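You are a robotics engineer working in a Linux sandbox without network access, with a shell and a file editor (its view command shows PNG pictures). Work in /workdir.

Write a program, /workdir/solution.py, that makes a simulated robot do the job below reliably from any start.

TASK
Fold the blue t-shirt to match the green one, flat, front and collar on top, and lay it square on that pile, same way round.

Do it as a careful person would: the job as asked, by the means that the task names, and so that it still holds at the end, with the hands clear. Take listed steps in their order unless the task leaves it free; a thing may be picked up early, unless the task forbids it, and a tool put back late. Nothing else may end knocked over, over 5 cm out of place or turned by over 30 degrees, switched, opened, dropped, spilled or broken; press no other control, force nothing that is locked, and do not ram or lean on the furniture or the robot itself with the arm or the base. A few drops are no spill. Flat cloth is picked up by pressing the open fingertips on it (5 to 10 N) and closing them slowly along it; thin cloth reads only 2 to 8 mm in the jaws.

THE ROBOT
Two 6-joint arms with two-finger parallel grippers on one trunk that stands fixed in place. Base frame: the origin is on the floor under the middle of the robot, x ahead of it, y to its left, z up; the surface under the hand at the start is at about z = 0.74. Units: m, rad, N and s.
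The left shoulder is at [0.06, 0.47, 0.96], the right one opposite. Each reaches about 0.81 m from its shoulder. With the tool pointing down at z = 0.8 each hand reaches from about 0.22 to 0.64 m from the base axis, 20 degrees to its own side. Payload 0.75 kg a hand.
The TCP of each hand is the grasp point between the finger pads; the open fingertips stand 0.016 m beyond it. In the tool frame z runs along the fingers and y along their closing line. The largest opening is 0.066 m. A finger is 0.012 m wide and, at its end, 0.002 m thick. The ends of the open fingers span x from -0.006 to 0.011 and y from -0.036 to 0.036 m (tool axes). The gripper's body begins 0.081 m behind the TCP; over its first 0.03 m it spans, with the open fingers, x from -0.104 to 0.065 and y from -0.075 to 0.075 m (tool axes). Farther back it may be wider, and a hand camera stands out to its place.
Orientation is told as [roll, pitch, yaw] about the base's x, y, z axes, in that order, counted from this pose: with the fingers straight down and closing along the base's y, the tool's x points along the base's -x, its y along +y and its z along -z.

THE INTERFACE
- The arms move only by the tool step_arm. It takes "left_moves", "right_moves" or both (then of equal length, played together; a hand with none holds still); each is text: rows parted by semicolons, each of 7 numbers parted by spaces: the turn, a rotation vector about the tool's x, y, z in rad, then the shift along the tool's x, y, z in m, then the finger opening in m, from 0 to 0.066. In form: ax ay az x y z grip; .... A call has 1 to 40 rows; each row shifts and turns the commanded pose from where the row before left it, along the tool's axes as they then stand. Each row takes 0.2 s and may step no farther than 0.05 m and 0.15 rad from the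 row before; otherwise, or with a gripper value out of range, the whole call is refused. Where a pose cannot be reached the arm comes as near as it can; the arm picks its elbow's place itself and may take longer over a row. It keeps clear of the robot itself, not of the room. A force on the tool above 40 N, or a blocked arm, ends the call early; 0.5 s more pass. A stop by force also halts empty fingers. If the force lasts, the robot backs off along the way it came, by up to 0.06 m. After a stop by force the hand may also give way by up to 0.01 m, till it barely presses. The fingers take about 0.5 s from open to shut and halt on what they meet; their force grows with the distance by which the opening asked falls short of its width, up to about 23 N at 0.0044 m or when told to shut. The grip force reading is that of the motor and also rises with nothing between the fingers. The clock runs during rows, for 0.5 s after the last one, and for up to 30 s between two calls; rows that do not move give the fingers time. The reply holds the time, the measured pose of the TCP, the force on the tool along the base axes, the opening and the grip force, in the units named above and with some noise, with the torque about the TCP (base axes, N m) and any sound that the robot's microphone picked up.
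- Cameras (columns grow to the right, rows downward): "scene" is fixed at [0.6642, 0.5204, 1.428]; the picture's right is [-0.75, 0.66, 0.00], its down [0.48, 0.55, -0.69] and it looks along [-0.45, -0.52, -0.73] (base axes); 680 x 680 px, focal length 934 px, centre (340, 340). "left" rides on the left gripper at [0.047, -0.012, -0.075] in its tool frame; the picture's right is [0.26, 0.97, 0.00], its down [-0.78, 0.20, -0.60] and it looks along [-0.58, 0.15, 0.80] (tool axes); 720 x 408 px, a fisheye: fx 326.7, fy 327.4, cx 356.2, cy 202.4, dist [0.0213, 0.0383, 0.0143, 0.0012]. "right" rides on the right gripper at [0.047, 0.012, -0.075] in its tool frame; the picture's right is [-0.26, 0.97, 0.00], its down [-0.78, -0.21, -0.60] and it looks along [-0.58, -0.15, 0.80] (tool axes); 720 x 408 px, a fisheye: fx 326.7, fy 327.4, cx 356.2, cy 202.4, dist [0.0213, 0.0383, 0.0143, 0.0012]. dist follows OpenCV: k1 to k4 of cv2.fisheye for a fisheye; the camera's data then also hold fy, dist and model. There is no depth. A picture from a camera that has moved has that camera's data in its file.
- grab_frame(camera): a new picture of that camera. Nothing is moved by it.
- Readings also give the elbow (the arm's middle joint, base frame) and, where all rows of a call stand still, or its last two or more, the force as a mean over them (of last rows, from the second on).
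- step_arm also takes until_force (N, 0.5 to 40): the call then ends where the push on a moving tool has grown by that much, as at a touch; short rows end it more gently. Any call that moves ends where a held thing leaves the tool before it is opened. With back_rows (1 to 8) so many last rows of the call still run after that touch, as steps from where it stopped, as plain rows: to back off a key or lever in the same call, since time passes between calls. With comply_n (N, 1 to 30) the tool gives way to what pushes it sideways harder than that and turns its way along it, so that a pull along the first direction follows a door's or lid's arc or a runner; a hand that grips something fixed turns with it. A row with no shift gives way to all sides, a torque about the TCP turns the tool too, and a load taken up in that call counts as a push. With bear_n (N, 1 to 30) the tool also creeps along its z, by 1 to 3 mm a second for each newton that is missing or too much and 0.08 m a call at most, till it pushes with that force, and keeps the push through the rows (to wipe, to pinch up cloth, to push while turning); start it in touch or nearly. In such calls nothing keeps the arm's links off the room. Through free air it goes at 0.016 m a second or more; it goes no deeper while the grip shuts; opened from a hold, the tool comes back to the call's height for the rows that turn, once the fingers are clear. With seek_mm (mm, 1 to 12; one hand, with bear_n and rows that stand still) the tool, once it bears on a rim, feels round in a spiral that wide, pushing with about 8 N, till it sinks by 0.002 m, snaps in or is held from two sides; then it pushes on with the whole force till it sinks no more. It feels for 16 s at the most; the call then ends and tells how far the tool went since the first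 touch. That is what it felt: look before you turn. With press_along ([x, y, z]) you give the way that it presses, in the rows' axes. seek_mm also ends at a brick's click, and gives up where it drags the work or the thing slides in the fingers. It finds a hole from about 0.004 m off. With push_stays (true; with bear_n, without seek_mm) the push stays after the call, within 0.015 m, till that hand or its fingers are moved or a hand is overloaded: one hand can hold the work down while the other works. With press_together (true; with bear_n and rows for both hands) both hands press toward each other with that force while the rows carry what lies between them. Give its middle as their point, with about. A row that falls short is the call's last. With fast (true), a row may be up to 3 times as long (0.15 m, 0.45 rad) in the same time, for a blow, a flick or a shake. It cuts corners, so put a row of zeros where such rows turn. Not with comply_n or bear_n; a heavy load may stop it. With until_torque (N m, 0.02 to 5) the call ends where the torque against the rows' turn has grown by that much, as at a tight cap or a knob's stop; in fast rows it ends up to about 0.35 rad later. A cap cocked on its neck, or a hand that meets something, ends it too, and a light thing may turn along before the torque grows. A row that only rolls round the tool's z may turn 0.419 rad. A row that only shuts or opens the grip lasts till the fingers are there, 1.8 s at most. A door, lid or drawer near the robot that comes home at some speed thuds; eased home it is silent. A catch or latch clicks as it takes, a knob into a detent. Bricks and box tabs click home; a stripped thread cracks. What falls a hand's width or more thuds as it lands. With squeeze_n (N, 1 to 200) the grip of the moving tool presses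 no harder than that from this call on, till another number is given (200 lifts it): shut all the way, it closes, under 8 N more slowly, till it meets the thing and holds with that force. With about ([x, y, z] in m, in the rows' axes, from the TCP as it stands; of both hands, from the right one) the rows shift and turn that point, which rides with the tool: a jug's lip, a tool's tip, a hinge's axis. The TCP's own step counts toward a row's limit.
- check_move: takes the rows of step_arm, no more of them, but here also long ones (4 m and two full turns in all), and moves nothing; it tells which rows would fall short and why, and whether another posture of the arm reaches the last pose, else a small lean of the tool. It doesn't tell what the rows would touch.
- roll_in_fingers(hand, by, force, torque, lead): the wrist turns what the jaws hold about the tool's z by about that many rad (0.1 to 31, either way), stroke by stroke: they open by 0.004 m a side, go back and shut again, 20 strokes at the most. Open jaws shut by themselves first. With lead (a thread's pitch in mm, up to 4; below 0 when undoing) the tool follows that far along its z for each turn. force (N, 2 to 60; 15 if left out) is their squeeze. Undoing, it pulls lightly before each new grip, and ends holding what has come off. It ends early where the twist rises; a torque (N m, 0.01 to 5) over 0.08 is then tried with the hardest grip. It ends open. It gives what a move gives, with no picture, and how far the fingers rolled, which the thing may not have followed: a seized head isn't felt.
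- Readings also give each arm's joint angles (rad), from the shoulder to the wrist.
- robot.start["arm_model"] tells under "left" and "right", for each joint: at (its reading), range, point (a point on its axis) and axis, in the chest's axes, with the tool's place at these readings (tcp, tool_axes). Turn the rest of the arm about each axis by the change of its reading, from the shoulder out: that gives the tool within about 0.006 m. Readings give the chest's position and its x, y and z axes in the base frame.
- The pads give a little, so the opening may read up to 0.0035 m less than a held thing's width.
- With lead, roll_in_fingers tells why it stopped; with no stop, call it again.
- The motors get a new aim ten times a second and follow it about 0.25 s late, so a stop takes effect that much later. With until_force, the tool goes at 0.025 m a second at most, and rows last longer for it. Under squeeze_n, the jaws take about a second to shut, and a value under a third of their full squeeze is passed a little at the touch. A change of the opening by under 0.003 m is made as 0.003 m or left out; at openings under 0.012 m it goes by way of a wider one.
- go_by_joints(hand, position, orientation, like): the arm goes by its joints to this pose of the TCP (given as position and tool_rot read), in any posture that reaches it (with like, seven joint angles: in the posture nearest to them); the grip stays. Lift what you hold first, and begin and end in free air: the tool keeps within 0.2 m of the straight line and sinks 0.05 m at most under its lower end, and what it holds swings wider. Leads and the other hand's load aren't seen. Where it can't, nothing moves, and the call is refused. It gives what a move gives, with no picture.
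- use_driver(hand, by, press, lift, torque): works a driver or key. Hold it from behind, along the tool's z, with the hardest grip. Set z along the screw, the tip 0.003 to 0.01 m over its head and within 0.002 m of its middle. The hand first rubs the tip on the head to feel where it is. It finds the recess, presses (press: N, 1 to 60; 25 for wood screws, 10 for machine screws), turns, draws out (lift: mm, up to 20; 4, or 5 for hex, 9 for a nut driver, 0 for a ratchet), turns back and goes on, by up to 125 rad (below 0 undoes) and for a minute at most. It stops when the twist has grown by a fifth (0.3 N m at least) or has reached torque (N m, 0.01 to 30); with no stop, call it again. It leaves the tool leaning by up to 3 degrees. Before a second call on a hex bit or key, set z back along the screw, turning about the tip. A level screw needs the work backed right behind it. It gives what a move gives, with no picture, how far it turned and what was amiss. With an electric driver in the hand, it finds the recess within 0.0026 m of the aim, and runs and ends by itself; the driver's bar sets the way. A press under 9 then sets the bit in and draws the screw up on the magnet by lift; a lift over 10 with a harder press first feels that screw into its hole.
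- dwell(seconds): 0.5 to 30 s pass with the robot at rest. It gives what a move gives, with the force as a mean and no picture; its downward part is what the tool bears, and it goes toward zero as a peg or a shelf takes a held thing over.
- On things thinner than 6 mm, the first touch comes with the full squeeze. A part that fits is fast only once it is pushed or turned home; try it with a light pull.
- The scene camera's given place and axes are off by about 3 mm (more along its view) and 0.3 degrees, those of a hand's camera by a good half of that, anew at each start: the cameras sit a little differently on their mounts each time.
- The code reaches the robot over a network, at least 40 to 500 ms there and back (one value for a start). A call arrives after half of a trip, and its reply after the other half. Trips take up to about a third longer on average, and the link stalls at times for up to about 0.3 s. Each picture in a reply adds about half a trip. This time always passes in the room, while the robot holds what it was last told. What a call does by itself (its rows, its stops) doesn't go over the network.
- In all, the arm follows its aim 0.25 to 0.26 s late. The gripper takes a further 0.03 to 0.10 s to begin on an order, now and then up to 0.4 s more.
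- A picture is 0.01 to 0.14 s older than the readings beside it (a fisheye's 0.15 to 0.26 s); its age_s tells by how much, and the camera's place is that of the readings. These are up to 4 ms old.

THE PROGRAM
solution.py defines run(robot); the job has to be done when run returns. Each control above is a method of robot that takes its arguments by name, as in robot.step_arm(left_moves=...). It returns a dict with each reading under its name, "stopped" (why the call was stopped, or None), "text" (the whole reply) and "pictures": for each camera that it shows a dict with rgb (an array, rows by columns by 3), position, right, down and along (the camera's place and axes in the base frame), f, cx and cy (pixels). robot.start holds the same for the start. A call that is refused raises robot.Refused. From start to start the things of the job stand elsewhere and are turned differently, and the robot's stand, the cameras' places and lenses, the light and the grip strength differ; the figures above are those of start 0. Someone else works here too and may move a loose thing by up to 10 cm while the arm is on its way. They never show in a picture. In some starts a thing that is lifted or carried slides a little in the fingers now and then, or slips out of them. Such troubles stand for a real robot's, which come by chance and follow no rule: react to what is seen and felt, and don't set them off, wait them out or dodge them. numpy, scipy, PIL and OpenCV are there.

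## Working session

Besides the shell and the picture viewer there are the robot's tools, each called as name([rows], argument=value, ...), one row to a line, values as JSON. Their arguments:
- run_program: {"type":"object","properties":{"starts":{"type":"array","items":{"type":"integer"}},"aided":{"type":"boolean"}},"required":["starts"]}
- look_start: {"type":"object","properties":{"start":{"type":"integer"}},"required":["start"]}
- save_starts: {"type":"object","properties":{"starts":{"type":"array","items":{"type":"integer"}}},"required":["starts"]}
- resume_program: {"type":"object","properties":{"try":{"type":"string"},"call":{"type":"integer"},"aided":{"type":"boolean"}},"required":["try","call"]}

Start 0 reads:
time_s: 0.0
left_position: [0.4418, 0.3821, 0.9889]
left_tool_rot: [0.002, 0.008, 0.0]
left_ft_force: [0.3, -1.2, -0.4]
left_ft_torque: [-0.03, 0.03, -0.06]
left_opening: 0.066
left_grasp_force: 0.2
left_joint angles: [0.227, 0.136, 0.0, 1.639, 0.0, 1.377, 0.225]
left_elbow: [0.1569, 0.448, 1.2489]
right_position: [0.2846, -0.05, 0.9461]
right_tool_rot: [-0.012, 0.009, 0.0]
right_ft_force: [-0.2, 0.3, 0.6]
right_ft_torque: [0.01, 0.01, -0.01]
right_opening: 0.066
right_grasp_force: 0.0
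right_joint angles: [1.079, 0.454, 0.0, 1.311, 0.003, 1.393, 1.077]
right_elbow: [0.147, -0.307, 1.2042]
chest position: [-0.0, -0.0, 0.96]
chest axes: [[1.0, -0.0002, 0.0], [0.0002, 1.0, 0.0], [0.0, 0.0, 1.0]]
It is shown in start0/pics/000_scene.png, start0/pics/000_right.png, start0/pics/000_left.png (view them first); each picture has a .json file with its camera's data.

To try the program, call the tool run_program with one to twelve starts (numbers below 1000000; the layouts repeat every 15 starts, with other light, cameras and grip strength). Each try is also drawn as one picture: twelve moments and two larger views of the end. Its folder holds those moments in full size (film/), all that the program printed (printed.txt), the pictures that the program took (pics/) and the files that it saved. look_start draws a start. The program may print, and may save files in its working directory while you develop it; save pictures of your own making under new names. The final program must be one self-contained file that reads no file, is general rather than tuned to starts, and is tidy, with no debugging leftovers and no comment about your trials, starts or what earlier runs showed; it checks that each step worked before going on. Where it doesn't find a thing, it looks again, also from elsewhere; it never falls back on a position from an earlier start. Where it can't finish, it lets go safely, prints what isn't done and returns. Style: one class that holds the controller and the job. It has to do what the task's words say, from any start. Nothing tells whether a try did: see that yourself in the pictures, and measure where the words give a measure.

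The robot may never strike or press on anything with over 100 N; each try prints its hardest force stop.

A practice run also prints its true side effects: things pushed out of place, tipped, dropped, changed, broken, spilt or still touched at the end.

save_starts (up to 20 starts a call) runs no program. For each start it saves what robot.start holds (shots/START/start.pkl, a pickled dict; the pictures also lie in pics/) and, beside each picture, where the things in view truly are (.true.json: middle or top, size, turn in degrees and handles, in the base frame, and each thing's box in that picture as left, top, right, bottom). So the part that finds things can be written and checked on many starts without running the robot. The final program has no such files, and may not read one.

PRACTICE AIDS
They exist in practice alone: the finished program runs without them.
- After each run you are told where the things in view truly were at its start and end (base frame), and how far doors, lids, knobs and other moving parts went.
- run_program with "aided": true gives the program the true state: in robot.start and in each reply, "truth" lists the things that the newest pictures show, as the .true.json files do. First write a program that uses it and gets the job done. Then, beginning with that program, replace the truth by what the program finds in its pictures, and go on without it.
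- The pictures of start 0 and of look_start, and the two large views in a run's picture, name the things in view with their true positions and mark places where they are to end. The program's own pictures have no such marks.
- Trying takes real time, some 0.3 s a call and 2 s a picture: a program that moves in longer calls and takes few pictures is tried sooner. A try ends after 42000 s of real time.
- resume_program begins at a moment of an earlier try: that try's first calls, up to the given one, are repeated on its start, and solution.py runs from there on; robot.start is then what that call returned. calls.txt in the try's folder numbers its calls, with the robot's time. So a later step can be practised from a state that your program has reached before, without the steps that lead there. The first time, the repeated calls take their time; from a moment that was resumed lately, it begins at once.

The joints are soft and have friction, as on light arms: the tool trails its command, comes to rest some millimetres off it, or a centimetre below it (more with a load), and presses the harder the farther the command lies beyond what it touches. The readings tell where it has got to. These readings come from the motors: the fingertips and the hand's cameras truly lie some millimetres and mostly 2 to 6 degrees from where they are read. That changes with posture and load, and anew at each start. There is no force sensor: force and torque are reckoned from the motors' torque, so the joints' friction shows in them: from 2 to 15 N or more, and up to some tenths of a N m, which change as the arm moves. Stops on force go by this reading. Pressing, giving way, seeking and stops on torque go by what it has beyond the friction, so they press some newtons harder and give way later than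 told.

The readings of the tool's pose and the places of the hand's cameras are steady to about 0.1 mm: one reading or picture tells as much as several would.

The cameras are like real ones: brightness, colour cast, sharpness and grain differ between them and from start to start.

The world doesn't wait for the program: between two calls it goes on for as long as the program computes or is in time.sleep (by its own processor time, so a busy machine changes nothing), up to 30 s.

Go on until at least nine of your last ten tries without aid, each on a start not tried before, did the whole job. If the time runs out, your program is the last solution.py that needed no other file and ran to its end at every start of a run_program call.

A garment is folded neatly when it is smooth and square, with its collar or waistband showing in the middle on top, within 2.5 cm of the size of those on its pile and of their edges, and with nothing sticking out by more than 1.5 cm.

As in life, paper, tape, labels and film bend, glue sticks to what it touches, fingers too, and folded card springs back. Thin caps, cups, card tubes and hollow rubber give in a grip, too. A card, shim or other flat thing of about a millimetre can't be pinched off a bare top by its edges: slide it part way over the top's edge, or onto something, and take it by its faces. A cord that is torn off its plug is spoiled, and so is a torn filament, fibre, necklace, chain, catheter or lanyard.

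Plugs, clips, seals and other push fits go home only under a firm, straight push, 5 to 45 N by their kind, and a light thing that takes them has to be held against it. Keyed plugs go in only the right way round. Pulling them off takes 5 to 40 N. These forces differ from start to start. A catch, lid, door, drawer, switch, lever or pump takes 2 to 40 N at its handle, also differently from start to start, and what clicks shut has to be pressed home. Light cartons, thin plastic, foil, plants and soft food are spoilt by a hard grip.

```bash
cd /workdir; ls -laR . | head -60; for f in start0/pics/*.json; do echo $f; cat $f; echo; done; nproc; free -g; python3 -c "import cv2, numpy, scipy; print(cv2.__version__, numpy.__version__, scipy.__version__)"; pip list 2>/dev/null
```

```text
.:
total 16
drwxr-xr-x  4 agent agent 4096 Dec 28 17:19 .
drwxr-xr-x 22 root  root  4096 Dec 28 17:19 ..
drwxr-xr-x  2 agent agent 4096 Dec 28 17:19 pics
drwxr-xr-x  3 agent agent 4096 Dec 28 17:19 start0

./pics:
total 8
drwxr-xr-x 2 agent agent 4096 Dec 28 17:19 .
drwxr-xr-x 4 agent agent 4096 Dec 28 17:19 ..

./start0:
total 12
drwxr-xr-x 3 agent agent 4096 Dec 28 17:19 .
drwxr-xr-x 4 agent agent 4096 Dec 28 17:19 ..
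drwxr-xr-x 2 agent agent 4096 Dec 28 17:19 pics

./start0/pics:
total 1352
drwxr-xr-x 2 agent agent   4096 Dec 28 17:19 .
drwxr-xr-x 3 agent agent   4096 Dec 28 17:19 ..
-rw-r--r-- 1 agent agent    272 Jan  1  1970 000_left.json
-rw-r--r-- 1 agent agent 276322 Jan  1  1970 000_left.png
-rw-r--r-- 1 agent agent    275 Jan  1  1970 000_right.json
-rw-r--r-- 1 agent agent 358784 Jan  1  1970 000_right.png
-rw-r--r-- 1 agent agent    196 Jan  1  1970 000_scene.json
-rw-r--r-- 1 agent agent 723763 Jan  1  1970 000_scene.png
start0/pics/000_left.json
{"position": [0.3955, 0.3696, 1.0649], "right": [-0.2563, 0.9666, 0.0047], "down": [0.7804, 0.2041, 0.591], "along": [0.5702, 0.1551, -0.8067], "f": 326.7, "cx": 356.2, "cy": 202.4, "fy": 327.4, "dist": [0.0213, 0.0383, 0.0143, 0.0012], "model": "fisheye", "age_s": 0.223}
start0/pics/000_right.json
{"position": [0.2378, -0.0367, 1.0222], "right": [0.2553, 0.9668, -0.0135], "down": [0.7809, -0.198, 0.5926], "along": [0.5702, -0.1618, -0.8055], "f": 326.7, "cx": 356.2, "cy": 202.4, "fy": 327.4, "dist": [0.0213, 0.0383, 0.0143, 0.0012], "model": "fisheye", "age_s": 0.207}
start0/pics/000_scene.json
{"position": [0.6642, 0.5204, 1.428], "right": [-0.7524, 0.6587, 0.0], "down": [0.4798, 0.548, -0.6851], "along": [-0.4513, -0.5155, -0.7284], "f": 934.1, "cx": 340.0, "cy": 340.0, "age_s": 0.121}
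2
               total        used        free      shared  buff/cache   available
Mem:               3           0           3           0           0           3
Swap:              0           0           0
4.12.0 2.3.5 1.16.1
```

View /workdir/start0/pics/000_scene.png

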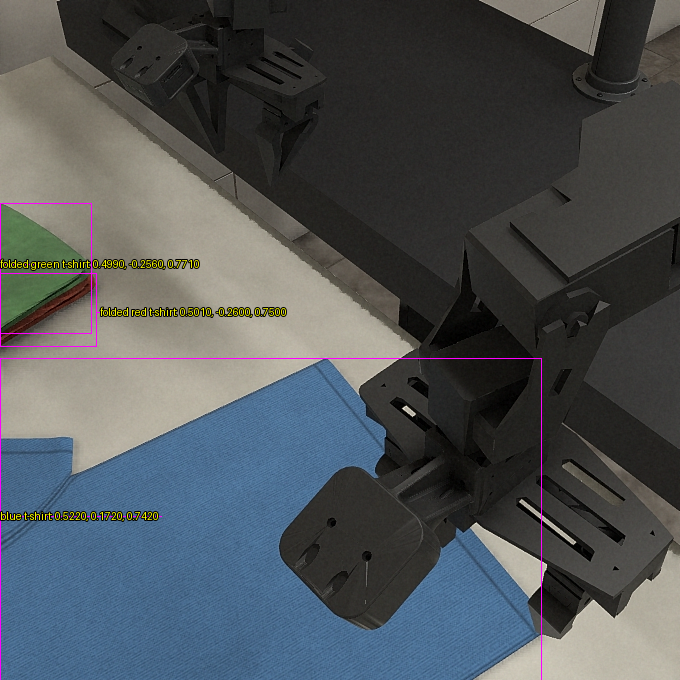

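View /workdir/start0/pics/000_right.png

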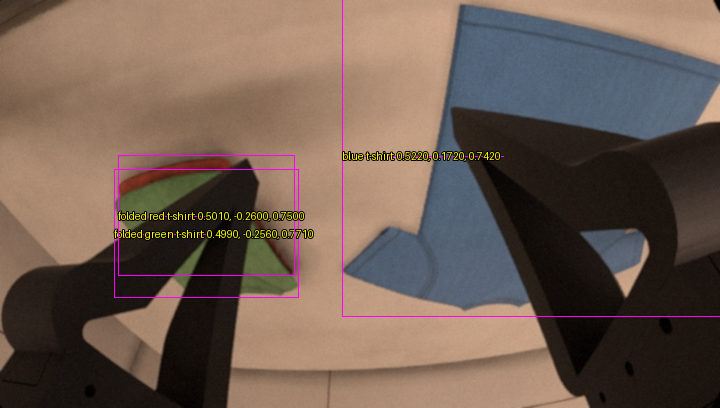

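View /workdir/start0/pics/000_left.png

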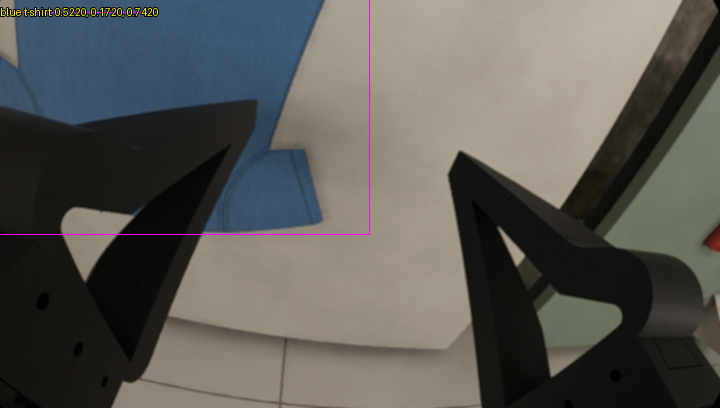

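save_starts(starts=[0,1,2,3,4,5,6,7,8,9,10,11,12,13,14])

```text
shots/0: start.pkl, pics/000_scene.true.json, pics/000_right.true.json, pics/000_left.true.json
shots/1: start.pkl, pics/000_scene.true.json, pics/000_right.true.json, pics/000_left.true.json
shots/2: start.pkl, pics/000_scene.true.json, pics/000_right.true.json, pics/000_left.true.json
shots/3: start.pkl, pics/000_scene.true.json, pics/000_right.true.json, pics/000_left.true.json
shots/4: start.pkl, pics/000_scene.true.json, pics/000_right.true.json, pics/000_left.true.json
shots/5: start.pkl, pics/000_scene.true.json, pics/000_right.true.json, pics/000_left.true.json
shots/6: start.pkl, pics/000_scene.true.json, pics/000_right.true.json, pics/000_left.true.json
shots/7: start.pkl, pics/000_scene.true.json, pics/000_right.true.json, pics/000_left.true.json
shots/8: start.pkl, pics/000_scene.true.json, pics/000_right.true.json, pics/000_left.true.json
shots/9: start.pkl, pics/000_scene.true.json, pics/000_right.true.json, pics/000_left.true.json
shots/10: start.pkl, pics/000_scene.true.json, pics/000_right.true.json, pics/000_left.true.json
shots/11: start.pkl, pics/000_scene.true.json, pics/000_right.true.json, pics/000_left.true.json
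shots/12: start.pkl, pics/000_scene.true.json, pics/000_right.true.json, pics/000_left.true.json
shots/13: start.pkl, pics/000_scene.true.json, pics/000_right.true.json, pics/000_left.true.json
shots/14: start.pkl, pics/000_scene.true.json, pics/000_right.true.json, pics/000_left.true.json
```

```bash
cd /workdir; ls shots/0 shots/0/pics; cat shots/0/pics/*.true.json; python3 -c "
import pickle
s=pickle.load(open('shots/0/start.pkl','rb'))
for k,v in s.items():
    if k=='pictures':
        for c,p in v.items(): print(c,{a:(b if a!='rgb' else b.shape) for a,b in p.items()})
    else: print(k,':',v)
"
```

```text
shots/0:
pics
start.pkl

shots/0/pics:
000_left.json
000_left.png
000_left.true.json
000_right.json
000_right.png
000_right.true.json
000_scene.json
000_scene.png
000_scene.true.json
{"time_s": 0.0, "things": [{"name": "blue t-shirt", "centre": [0.522, 0.172, 0.742], "corners": [[0.675, 0.403, 0.743], [0.319, 0.372, 0.742], [0.268, 0.043, 0.742], [0.596, -0.095, 0.743]], "top_z": 0.748, "own_corners": [[0.268, 0.043, 0.742], [0.319, 0.372, 0.742], [0.675, 0.403, 0.743], [0.596, -0.095, 0.743]], "lies_open": 1.0, "neck": [0.722, 0.141, 0.742], "box": [-59, -215, 369, 234]}, {"name": "folded green t-shirt", "centre": [0.499, -0.256, 0.771], "size": [0.189, 0.229, 0.021], "yaw": -83.0, "tilt": 0, "foot_top_z": [0.761, 0.782]}, {"name": "folded red t-shirt", "centre": [0.501, -0.26, 0.75], "size": [0.189, 0.229, 0.021], "yaw": -85.0, "tilt": 0, "foot_top_z": [0.738, 0.762]}]}{"time_s": 0.0, "things": [{"name": "blue t-shirt", "centre": [0.522, 0.172, 0.742], "corners": [[0.675, 0.403, 0.743], [0.319, 0.372, 0.742], [0.268, 0.043, 0.742], [0.596, -0.095, 0.743]], "top_z": 0.748, "own_corners": [[0.268, 0.043, 0.742], [0.319, 0.372, 0.742], [0.675, 0.403, 0.743], [0.596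, -0.095, 0.743]], "lies_open": 1.0, "neck": [0.722, 0.141, 0.742], "box": [342, -2, 736, 316]}, {"name": "folded green t-shirt", "centre": [0.499, -0.256, 0.771], "size": [0.189, 0.229, 0.021], "yaw": -83.0, "tilt": 0, "foot_top_z": [0.761, 0.782], "box": [114, 169, 298, 297]}, {"name": "folded red t-shirt", "centre": [0.501, -0.26, 0.75], "size": [0.189, 0.229, 0.021], "yaw": -85.0, "tilt": 0, "foot_top_z": [0.738, 0.762], "box": [118, 155, 294, 275]}]}{"time_s": 0.0, "things": [{"name": "blue t-shirt", "centre": [0.522, 0.172, 0.742], "corners": [[0.675, 0.403, 0.743], [0.319, 0.372, 0.742], [0.268, 0.043, 0.742], [0.596, -0.095, 0.743]], "top_z": 0.748, "own_corners": [[0.268, 0.043, 0.742], [0.319, 0.372, 0.742], [0.675, 0.403, 0.743], [0.596, -0.095, 0.743]], "lies_open": 1.0, "neck": [0.722, 0.141, 0.742], "box": [0, 358, 541, 680]}, {"name": "folded green t-shirt", "centre": [0.499, -0.256, 0.771], "size": [0.189, 0.229, 0.021], "yaw": -83.0, "tilt": 0, "foot_top_z": [0.761, 0.782], "box": [0, 203, 91, 333]}, {"name": "folded red t-shirt", "centre": [0.501, -0.26, 0.75], "size": [0.189, 0.229, 0.021], "yaw": -85.0, "tilt": 0, "foot_top_z": [0.738, 0.762], "box": [0, 273, 96, 346]}]}stopped : None
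text : time_s: 0.0
left_position: [0.4418, 0.3821, 0.9889]
left_tool_rot: [0.002, 0.008, 0.0]
left_ft_force: [0.3, -1.2, -0.4]
left_ft_torque: [-0.03, 0.03, -0.06]
left_opening: 0.066
left_grasp_force: 0.2
left_joint angles: [0.227, 0.136, 0.0, 1.639, 0.0, 1.377, 0.225]
left_elbow: [0.1569, 0.448, 1.2489]
right_position: [0.2846, -0.05, 0.9461]
right_tool_rot: [-0.012, 0.009, 0.0]
right_ft_force: [-0.2, 0.3, 0.6]
right_ft_torque: [0.01, 0.01, -0.01]
right_opening: 0.066
right_grasp_force: 0.0
right_joint angles: [1.079, 0.454, 0.0, 1.311, 0.003, 1.393, 1.077]
right_elbow: [0.147, -0.307, 1.2042]
chest position: [-0.0, -0.0, 0.96]
chest axes: [[1.0, -0.0002, 0.0], [0.0002, 1.0, 0.0], [0.0, 0.0, 1.0]]
time_s : 0.0
left_position : [0.4418, 0.3821, 0.9889]
left_tool_rot : [0.002, 0.008, 0.0]
left_ft_force : [0.3, -1.2, -0.4]
left_ft_torque : [-0.03, 0.03, -0.06]
left_opening : 0.066
left_grasp_force : 0.2
left_joint angles : [0.227, 0.136, 0.0, 1.639, 0.0, 1.377, 0.225]
left_elbow : [0.1569, 0.448, 1.2489]
right_position : [0.2846, -0.05, 0.9461]
right_tool_rot : [-0.012, 0.009, 0.0]
right_ft_force : [-0.2, 0.3, 0.6]
right_ft_torque : [0.01, 0.01, -0.01]
right_opening : 0.066
right_grasp_force : 0.0
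right_joint angles : [1.079, 0.454, 0.0, 1.311, 0.003, 1.393, 1.077]
right_elbow : [0.147, -0.307, 1.2042]
chest position : [-0.0, -0.0, 0.96]
chest axes : [[1.0, -0.0002, 0.0], [0.0002, 1.0, 0.0], [0.0, 0.0, 1.0]]
scene {'position': array([0.6642, 0.5204, 1.428 ]), 'right': array([-0.7524,  0.6587,  0.    ]), 'down': array([ 0.4798,  0.548 , -0.6851]), 'along': array([-0.4513, -0.5155, -0.7284]), 'f': 934.1, 'cx': 340.0, 'cy': 340.0, 'age_s': 0.121, 'rgb': (680, 680, 3)}
right {'position': array([ 0.2378, -0.0367,  1.0222]), 'right': array([ 0.2553,  0.9668, -0.0135]), 'down': array([ 0.7809, -0.198 ,  0.5926]), 'along': array([ 0.5702, -0.1618, -0.8055]), 'f': 326.7, 'cx': 356.2, 'cy': 202.4, 'fy': 327.4, 'dist': array([0.0213, 0.0383, 0.0143, 0.0012]), 'model': 'fisheye', 'age_s': 0.207, 'rgb': (408, 720, 3)}
left {'position': array([0.3955, 0.3696, 1.0649]), 'right': array([-0.2563,  0.9666,  0.0047]), 'down': array([0.7804, 0.2041, 0.591 ]), 'along': array([ 0.5702,  0.1551, -0.8067]), 'f': 326.7, 'cx': 356.2, 'cy': 202.4, 'fy': 327.4, 'dist': array([0.0213, 0.0383, 0.0143, 0.0012]), 'model': 'fisheye', 'age_s': 0.223, 'rgb': (408, 720, 3)}
arm_model : {'left': {'at': [0.22637, 0.13561, 0.0, 1.63921, -0.00017, 1.37672, 0.22532], 'range': [[-3.05433, 3.05433], [-1.81514, 1.22173], [0.0, 0.0], [0.03491, 3.10669], [-3.05433, 3.05433], [-1.8326, 2.19911], [-3.05433, 3.05433]], 'point': [[0.06, 0.47, -0.0481], [0.06, 0.47, 0.0], [0.06, 0.47, 0.0], [0.157, 0.4477, 0.2892], [0.3479, 0.4037, 0.2487], [0.4433, 0.3817, 0.2284], [0.4423, 0.382, 0.1237]], 'axis': [[0.0, 0.0, -1.0], [0.2244, 0.9745, 0.0], [0.0, 0.0, 0.0], [0.2244, 0.9745, 0.0], [-0.9543, 0.2198, 0.2026], [0.2245, 0.9745, 0.0002], [0.0095, -0.0024, 1.0]], 'slides': [False, False, False, False, False, False, False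], 'tcp': [0.4415, 0.3822, 0.0287], 'tool_axes': [[-1.0, 0.0002, 0.0087], [0.0002, 1.0, 0.0024], [-0.0087, 0.0024, -1.0]]}, 'right': {'at': [1.07826, 0.45361, 0.0, 1.31092, 0.00314, 1.39225, 1.07669], 'range': [[-3.05433, 3.05433], [-1.81514, 1.22173], [0.0, 0.0], [0.03491, 3.10669], [-3.05433, 3.05433], [-1.8326, 2.19911], [-3.05433, 3.05433]], 'point': [[0.06, -0.47, -0.048], [0.06, -0.47, 0.0], [0.06, -0.47, 0.0], [0.1475, -0.307, 0.2436], [0.2403, -0.1341, 0.205], [0.2867, -0.0476, 0.1858], [0.2856, -0.0488, 0.0811]], 'axis': [[0.0, 0.0, 1.0], [-0.8811, 0.4728, 0.0], [0.0, 0.0, 0.0], [-0.8811, 0.4728, 0.0], [0.464, 0.8647, -0.1926], [-0.8809, 0.4734, 0.0031], [-0.01, -0.0119, -0.9999]], 'slides': [False, False, False, False, False, False, False], 'tcp': [0.2848, -0.05, -0.0139], 'tool_axes': [[-1.0, -0.0001, 0.0092], [-0.0002, 0.9999, -0.0119], [-0.0092, -0.0119, -0.9999]]}}
```

```bash
cd /workdir; python3 -c "
import pickle,json,numpy as np,cv2
rows=[]
for i in range(15):
    s=pickle.load(open(f'shots/{i}/start.pkl','rb'))
    T={}
    for c in ['scene','left','right']:
        t=json.load(open(f'shots/{i}/pics/000_{c}.true.json'))
        for o in (t if isinstance(t,list) else t.get('things',t)):
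            T[o['name']]=o
    print(i,s['left_position'],s['right_position'],s['pictures']['scene']['position'],s['pictures']['scene']['along'],s['pictures']['scene']['f'])
    for n,o in T.items(): print('    ',{k:v for k,v in o.items() if 'box' not in k})
    P=s['pictures']
    a=cv2.resize(P['scene']['rgb'],(408,408))
    rows.append(np.hstack([a,P['right']['rgb'],P['left']['rgb']]))
for k in range(3):
    cv2.imwrite(f'/tmp/m{k}.png',np.vstack(rows[5*k:5*k+5])[:,:,::-1])
"
```

```text
0 [0.4418, 0.3821, 0.9889] [0.2846, -0.05, 0.9461] [0.6642 0.5204 1.428 ] [-0.4513 -0.5155 -0.7284] 934.1
     {'name': 'blue t-shirt', 'centre': [0.522, 0.172, 0.742], 'corners': [[0.675, 0.403, 0.743], [0.319, 0.372, 0.742], [0.268, 0.043, 0.742], [0.596, -0.095, 0.743]], 'top_z': 0.748, 'own_corners': [[0.268, 0.043, 0.742], [0.319, 0.372, 0.742], [0.675, 0.403, 0.743], [0.596, -0.095, 0.743]], 'lies_open': 1.0, 'neck': [0.722, 0.141, 0.742]}
     {'name': 'folded green t-shirt', 'centre': [0.499, -0.256, 0.771], 'size': [0.189, 0.229, 0.021], 'yaw': -83.0, 'tilt': 0, 'foot_top_z': [0.761, 0.782]}
     {'name': 'folded red t-shirt', 'centre': [0.501, -0.26, 0.75], 'size': [0.189, 0.229, 0.021], 'yaw': -85.0, 'tilt': 0, 'foot_top_z': [0.738, 0.762]}
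1 [0.352, 0.2256, 1.057] [0.3396, -0.1006, 1.0075] [0.5843 0.6116 1.2599] [-0.2926 -0.7935 -0.5336] 934.1
     {'name': 'blue t-shirt', 'centre': [0.526, 0.11, 0.742], 'corners': [[0.689, -0.114, 0.743], [0.588, 0.38, 0.743], [0.266, 0.227, 0.742], [0.332, -0.099, 0.742]], 'top_z': 0.748, 'own_corners': [[0.332, -0.099, 0.742], [0.266, 0.227, 0.742], [0.588, 0.38, 0.743], [0.689, -0.114, 0.743]], 'lies_open': 1.0, 'neck': [0.725, 0.151, 0.742]}
     {'name': 'folded green t-shirt', 'centre': [0.572, -0.359, 0.771], 'size': [0.189, 0.229, 0.021], 'yaw': -112.0, 'tilt': 0, 'foot_top_z': [0.761, 0.782]}
     {'name': 'folded red t-shirt', 'centre': [0.566, -0.362, 0.75], 'size': [0.189, 0.229, 0.021], 'yaw': -114.0, 'tilt': 0, 'foot_top_z': [0.738, 0.762]}
2 [0.4418, 0.2633, 0.9736] [0.3451, -0.0765, 1.0118] [0.7267 0.4647 1.3606] [-0.5186 -0.5591 -0.6469] 934.1
     {'name': 'blue t-shirt', 'centre': [0.522, 0.084, 0.742], 'corners': [[0.71, 0.287, 0.743], [0.354, 0.315, 0.742], [0.25, -0.001, 0.742], [0.552, -0.192, 0.743]], 'top_z': 0.748, 'own_corners': [[0.25, -0.001, 0.742], [0.354, 0.315, 0.742], [0.71, 0.287, 0.743], [0.552, -0.192, 0.743]], 'lies_open': 1.0, 'neck': [0.714, 0.02, 0.742]}
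     {'name': 'folded green t-shirt', 'centre': [0.411, -0.404, 0.771], 'size': [0.189, 0.229, 0.021], 'yaw': -82.0, 'tilt': 0, 'foot_top_z': [0.761, 0.782]}
     {'name': 'folded red t-shirt', 'centre': [0.413, -0.408, 0.75], 'size': [0.189, 0.229, 0.021], 'yaw': -85.0, 'tilt': 0, 'foot_top_z': [0.738, 0.762]}
3 [0.3939, 0.3554, 1.0159] [0.289, -0.028, 1.0626] [-0.1273  0.3964  1.3812] [ 0.7257 -0.3558 -0.5889] 880.2
     {'name': 'blue t-shirt', 'centre': [0.435, 0.184, 0.742], 'corners': [[0.566, 0.428, 0.743], [0.215, 0.365, 0.742], [0.193, 0.033, 0.742], [0.533, -0.076, 0.743]], 'top_z': 0.748, 'own_corners': [[0.193, 0.033, 0.742], [0.215, 0.365, 0.742], [0.566, 0.428, 0.743], [0.533, -0.076, 0.743]], 'lies_open': 1.0, 'neck': [0.637, 0.17, 0.742]}
     {'name': 'folded green t-shirt', 'centre': [0.457, -0.265, 0.771], 'size': [0.189, 0.229, 0.021], 'yaw': -112.0, 'tilt': 0, 'foot_top_z': [0.761, 0.782]}
     {'name': 'folded red t-shirt', 'centre': [0.451, -0.268, 0.75], 'size': [0.189, 0.229, 0.021], 'yaw': -115.0, 'tilt': 0, 'foot_top_z': [0.738, 0.762]}
4 [0.3631, 0.3826, 1.0207] [0.2896, -0.0117, 1.04] [0.7342 0.4742 1.3997] [-0.5346 -0.4974 -0.6832] 934.1
     {'name': 'blue t-shirt', 'centre': [0.481, 0.144, 0.742], 'corners': [[0.648, -0.077, 0.743], [0.538, 0.416, 0.743], [0.219, 0.256, 0.742], [0.291, -0.069, 0.742]], 'top_z': 0.749, 'own_corners': [[0.291, -0.069, 0.742], [0.219, 0.256, 0.742], [0.538, 0.416, 0.743], [0.648, -0.077, 0.743]], 'lies_open': 1.0, 'neck': [0.679, 0.188, 0.742]}
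     {'name': 'folded green t-shirt', 'centre': [0.378, -0.325, 0.771], 'size': [0.189, 0.229, 0.021], 'yaw': -99.0, 'tilt': 0, 'foot_top_z': [0.761, 0.782]}
     {'name': 'folded red t-shirt', 'centre': [0.375, -0.339, 0.75], 'size': [0.189, 0.229, 0.021], 'yaw': -101.0, 'tilt': 0, 'foot_top_z': [0.738, 0.762]}
5 [0.3949, 0.1375, 0.9742] [0.3152, -0.1614, 1.0697] [ 0.6637 -0.449   1.2656] [-0.5071  0.6575 -0.5573] 934.1
     {'name': 'blue t-shirt', 'centre': [0.427, -0.062, 0.742], 'corners': [[0.559, 0.182, 0.743], [0.207, 0.12, 0.742], [0.185, -0.212, 0.742], [0.524, -0.321, 0.743]], 'top_z': 0.748, 'own_corners': [[0.185, -0.212, 0.742], [0.207, 0.12, 0.742], [0.559, 0.182, 0.743], [0.524, -0.321, 0.743]], 'lies_open': 1.0, 'neck': [0.629, -0.075, 0.742]}
     {'name': 'folded green t-shirt', 'centre': [0.44, -0.46, 0.771], 'size': [0.189, 0.229, 0.021], 'yaw': -59.0, 'tilt': 0, 'foot_top_z': [0.761, 0.782]}
6 [0.3046, 0.1806, 1.0781] [0.3434, -0.0861, 1.0032] [0.8585 0.2489 1.2712] [-0.7787 -0.2753 -0.5638] 934.1
     {'name': 'blue t-shirt', 'centre': [0.441, 0.127, 0.742], 'corners': [[0.566, -0.12, 0.743], [0.546, 0.384, 0.743], [0.203, 0.284, 0.742], [0.216, -0.048, 0.742]], 'top_z': 0.748, 'own_corners': [[0.216, -0.048, 0.742], [0.203, 0.284, 0.742], [0.546, 0.384, 0.743], [0.566, -0.12, 0.743]], 'lies_open': 1.0, 'neck': [0.644, 0.135, 0.742]}
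     {'name': 'folded green t-shirt', 'centre': [0.468, -0.355, 0.771], 'size': [0.189, 0.229, 0.021], 'yaw': -76.0, 'tilt': 0, 'foot_top_z': [0.761, 0.782]}
     {'name': 'folded red t-shirt', 'centre': [0.47, -0.357, 0.75], 'size': [0.189, 0.229, 0.021], 'yaw': -79.0, 'tilt': 0, 'foot_top_z': [0.738, 0.762]}
7 [0.3186, 0.1555, 1.0609] [0.3398, -0.0982, 1.0012] [0.7008 0.0753 1.4468] [-0.5857 -0.1577 -0.795 ] 934.1
     {'name': 'blue t-shirt', 'centre': [0.43, 0.061, 0.742], 'corners': [[0.565, 0.303, 0.743], [0.213, 0.246, 0.742], [0.186, -0.086, 0.742], [0.524, -0.2, 0.743]], 'top_z': 0.748, 'own_corners': [[0.186, -0.086, 0.742], [0.213, 0.246, 0.742], [0.565, 0.303, 0.743], [0.524, -0.2, 0.743]], 'lies_open': 1.0, 'neck': [0.632, 0.045, 0.742]}
     {'name': 'folded green t-shirt', 'centre': [0.467, -0.42, 0.771], 'size': [0.189, 0.229, 0.021], 'yaw': -102.0, 'tilt': 0, 'foot_top_z': [0.761, 0.782]}
     {'name': 'folded red t-shirt', 'centre': [0.463, -0.431, 0.75], 'size': [0.189, 0.229, 0.021], 'yaw': -105.0, 'tilt': 0, 'foot_top_z': [0.738, 0.762]}
8 [0.339, 0.245, 1.0455] [0.2877, -0.0303, 0.9458] [ 0.9282 -0.0545  1.2946] [-0.7906  0.2134 -0.574 ] 934.1
     {'name': 'blue t-shirt', 'centre': [0.516, 0.193, 0.742], 'corners': [[0.65, -0.05, 0.743], [0.612, 0.453, 0.743], [0.273, 0.342, 0.742], [0.298, 0.01, 0.742]], 'top_z': 0.75, 'own_corners': [[0.298, 0.01, 0.742], [0.273, 0.342, 0.742], [0.612, 0.453, 0.743], [0.65, -0.05, 0.743]], 'lies_open': 1.0, 'neck': [0.718, 0.209, 0.742]}
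     {'name': 'folded green t-shirt', 'centre': [0.4, -0.335, 0.771], 'size': [0.189, 0.229, 0.021], 'yaw': -88.0, 'tilt': 0, 'foot_top_z': [0.761, 0.782]}
     {'name': 'folded red t-shirt', 'centre': [0.4, -0.342, 0.75], 'size': [0.189, 0.229, 0.021], 'yaw': -90.0, 'tilt': 0, 'foot_top_z': [0.738, 0.762]}
9 [0.3238, 0.2651, 1.069] [0.2882, -0.034, 1.0751] [ 0.7922 -0.0493  1.4402] [-0.6221  0.2002 -0.7569] 934.1
     {'name': 'blue t-shirt', 'centre': [0.513, 0.174, 0.742], 'corners': [[0.627, -0.079, 0.743], [0.628, 0.426, 0.743], [0.282, 0.341, 0.742], [0.281, 0.008, 0.742]], 'top_z': 0.749, 'own_corners': [[0.281, 0.008, 0.742], [0.282, 0.341, 0.742], [0.628, 0.426, 0.743], [0.627, -0.079, 0.743]], 'lies_open': 1.0, 'neck': [0.716, 0.174, 0.742]}
     {'name': 'folded green t-shirt', 'centre': [0.441, -0.314, 0.771], 'size': [0.189, 0.229, 0.021], 'yaw': -87.0, 'tilt': 0, 'foot_top_z': [0.761, 0.782]}
10 [0.3416, 0.3841, 1.0356] [0.2889, 0.0161, 0.9916] [0.8134 0.5051 1.2526] [-0.7499 -0.4192 -0.5118] 934.1
     {'name': 'blue t-shirt', 'centre': [0.453, 0.169, 0.742], 'corners': [[0.635, 0.379, 0.743], [0.278, 0.395, 0.742], [0.184, 0.075, 0.742], [0.491, -0.105, 0.743]], 'top_z': 0.748, 'own_corners': [[0.184, 0.075, 0.742], [0.278, 0.395, 0.742], [0.635, 0.379, 0.743], [0.491, -0.105, 0.743]], 'lies_open': 1.0, 'neck': [0.647, 0.112, 0.742]}
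     {'name': 'folded green t-shirt', 'centre': [0.421, -0.257, 0.771], 'size': [0.189, 0.229, 0.021], 'yaw': -89.0, 'tilt': 0, 'foot_top_z': [0.761, 0.782]}
     {'name': 'folded red t-shirt', 'centre': [0.42, -0.266, 0.75], 'size': [0.189, 0.229, 0.021], 'yaw': -92.0, 'tilt': 0, 'foot_top_z': [0.738, 0.762]}
11 [0.3799, 0.2657, 1.0301] [0.351, -0.0447, 0.9913] [0.8608 0.2667 1.3082] [-0.7625 -0.2208 -0.6081] 922.5
     {'name': 'blue t-shirt', 'centre': [0.481, 0.118, 0.742], 'corners': [[0.638, 0.347, 0.743], [0.282, 0.322, 0.742], [0.224, -0.006, 0.742], [0.551, -0.15, 0.743]], 'top_z': 0.749, 'own_corners': [[0.224, -0.006, 0.742], [0.282, 0.322, 0.742], [0.638, 0.347, 0.743], [0.551, -0.15, 0.743]], 'lies_open': 1.0, 'neck': [0.681, 0.083, 0.742]}
     {'name': 'folded green t-shirt', 'centre': [0.454, -0.301, 0.771], 'size': [0.189, 0.229, 0.021], 'yaw': -109.0, 'tilt': 0, 'foot_top_z': [0.761, 0.782]}
     {'name': 'folded red t-shirt', 'centre': [0.449, -0.306, 0.75], 'size': [0.189, 0.229, 0.021], 'yaw': -112.0, 'tilt': 0, 'foot_top_z': [0.738, 0.762]}
12 [0.3521, 0.2262, 1.0029] [0.352, -0.0379, 1.0039] [0.8699 0.5662 1.6688] [-0.5078 -0.451  -0.734 ] 934.1
     {'name': 'blue t-shirt', 'centre': [0.502, 0.112, 0.742], 'corners': [[0.641, -0.128, 0.743], [0.591, 0.374, 0.742], [0.256, 0.256, 0.742], [0.288, -0.075, 0.742]], 'top_z': 0.748, 'own_corners': [[0.288, -0.075, 0.742], [0.256, 0.256, 0.742], [0.591, 0.374, 0.742], [0.641, -0.128, 0.743]], 'lies_open': 1.0, 'neck': [0.704, 0.132, 0.742]}
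     {'name': 'folded green t-shirt', 'centre': [0.514, -0.313, 0.771], 'size': [0.189, 0.229, 0.021], 'yaw': -92.0, 'tilt': 0, 'foot_top_z': [0.761, 0.782]}
     {'name': 'folded red t-shirt', 'centre': [0.513, -0.324, 0.75], 'size': [0.189, 0.229, 0.021], 'yaw': -95.0, 'tilt': 0, 'foot_top_z': [0.738, 0.762]}
13 [0.4402, 0.4006, 1.0592] [0.2868, -0.0423, 1.0665] [0.7498 0.5051 1.4273] [-0.5834 -0.4335 -0.6868] 934.1
     {'name': 'blue t-shirt', 'centre': [0.467, 0.211, 0.742], 'corners': [[0.612, 0.447, 0.743], [0.258, 0.405, 0.742], [0.217, 0.075, 0.742], [0.55, -0.053, 0.743]], 'top_z': 0.748, 'own_corners': [[0.217, 0.075, 0.742], [0.258, 0.405, 0.742], [0.612, 0.447, 0.743], [0.55, -0.053, 0.743]], 'lies_open': 1.0, 'neck': [0.668, 0.186, 0.742]}
     {'name': 'folded green t-shirt', 'centre': [0.394, -0.259, 0.771], 'size': [0.189, 0.229, 0.021], 'yaw': -84.0, 'tilt': 0, 'foot_top_z': [0.761, 0.782]}
     {'name': 'folded red t-shirt', 'centre': [0.396, -0.264, 0.75], 'size': [0.189, 0.229, 0.021], 'yaw': -87.0, 'tilt': 0, 'foot_top_z': [0.738, 0.762]}
14 [0.4134, 0.2509, 1.0028] [0.3464, -0.0713, 1.0239] [0.7271 0.285  1.4145] [-0.5642 -0.3911 -0.7271] 934.1
     {'name': 'blue t-shirt', 'centre': [0.435, 0.058, 0.742], 'corners': [[0.554, -0.193, 0.743], [0.545, 0.312, 0.743], [0.201, 0.221, 0.742], [0.206, -0.112, 0.742]], 'top_z': 0.751, 'own_corners': [[0.206, -0.112, 0.742], [0.201, 0.221, 0.742], [0.545, 0.312, 0.743], [0.554, -0.193, 0.743]], 'lies_open': 1.0, 'neck': [0.638, 0.061, 0.742]}
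     {'name': 'folded green t-shirt', 'centre': [0.456, -0.423, 0.771], 'size': [0.189, 0.229, 0.021], 'yaw': -105.0, 'tilt': 0, 'foot_top_z': [0.761, 0.782]}
```

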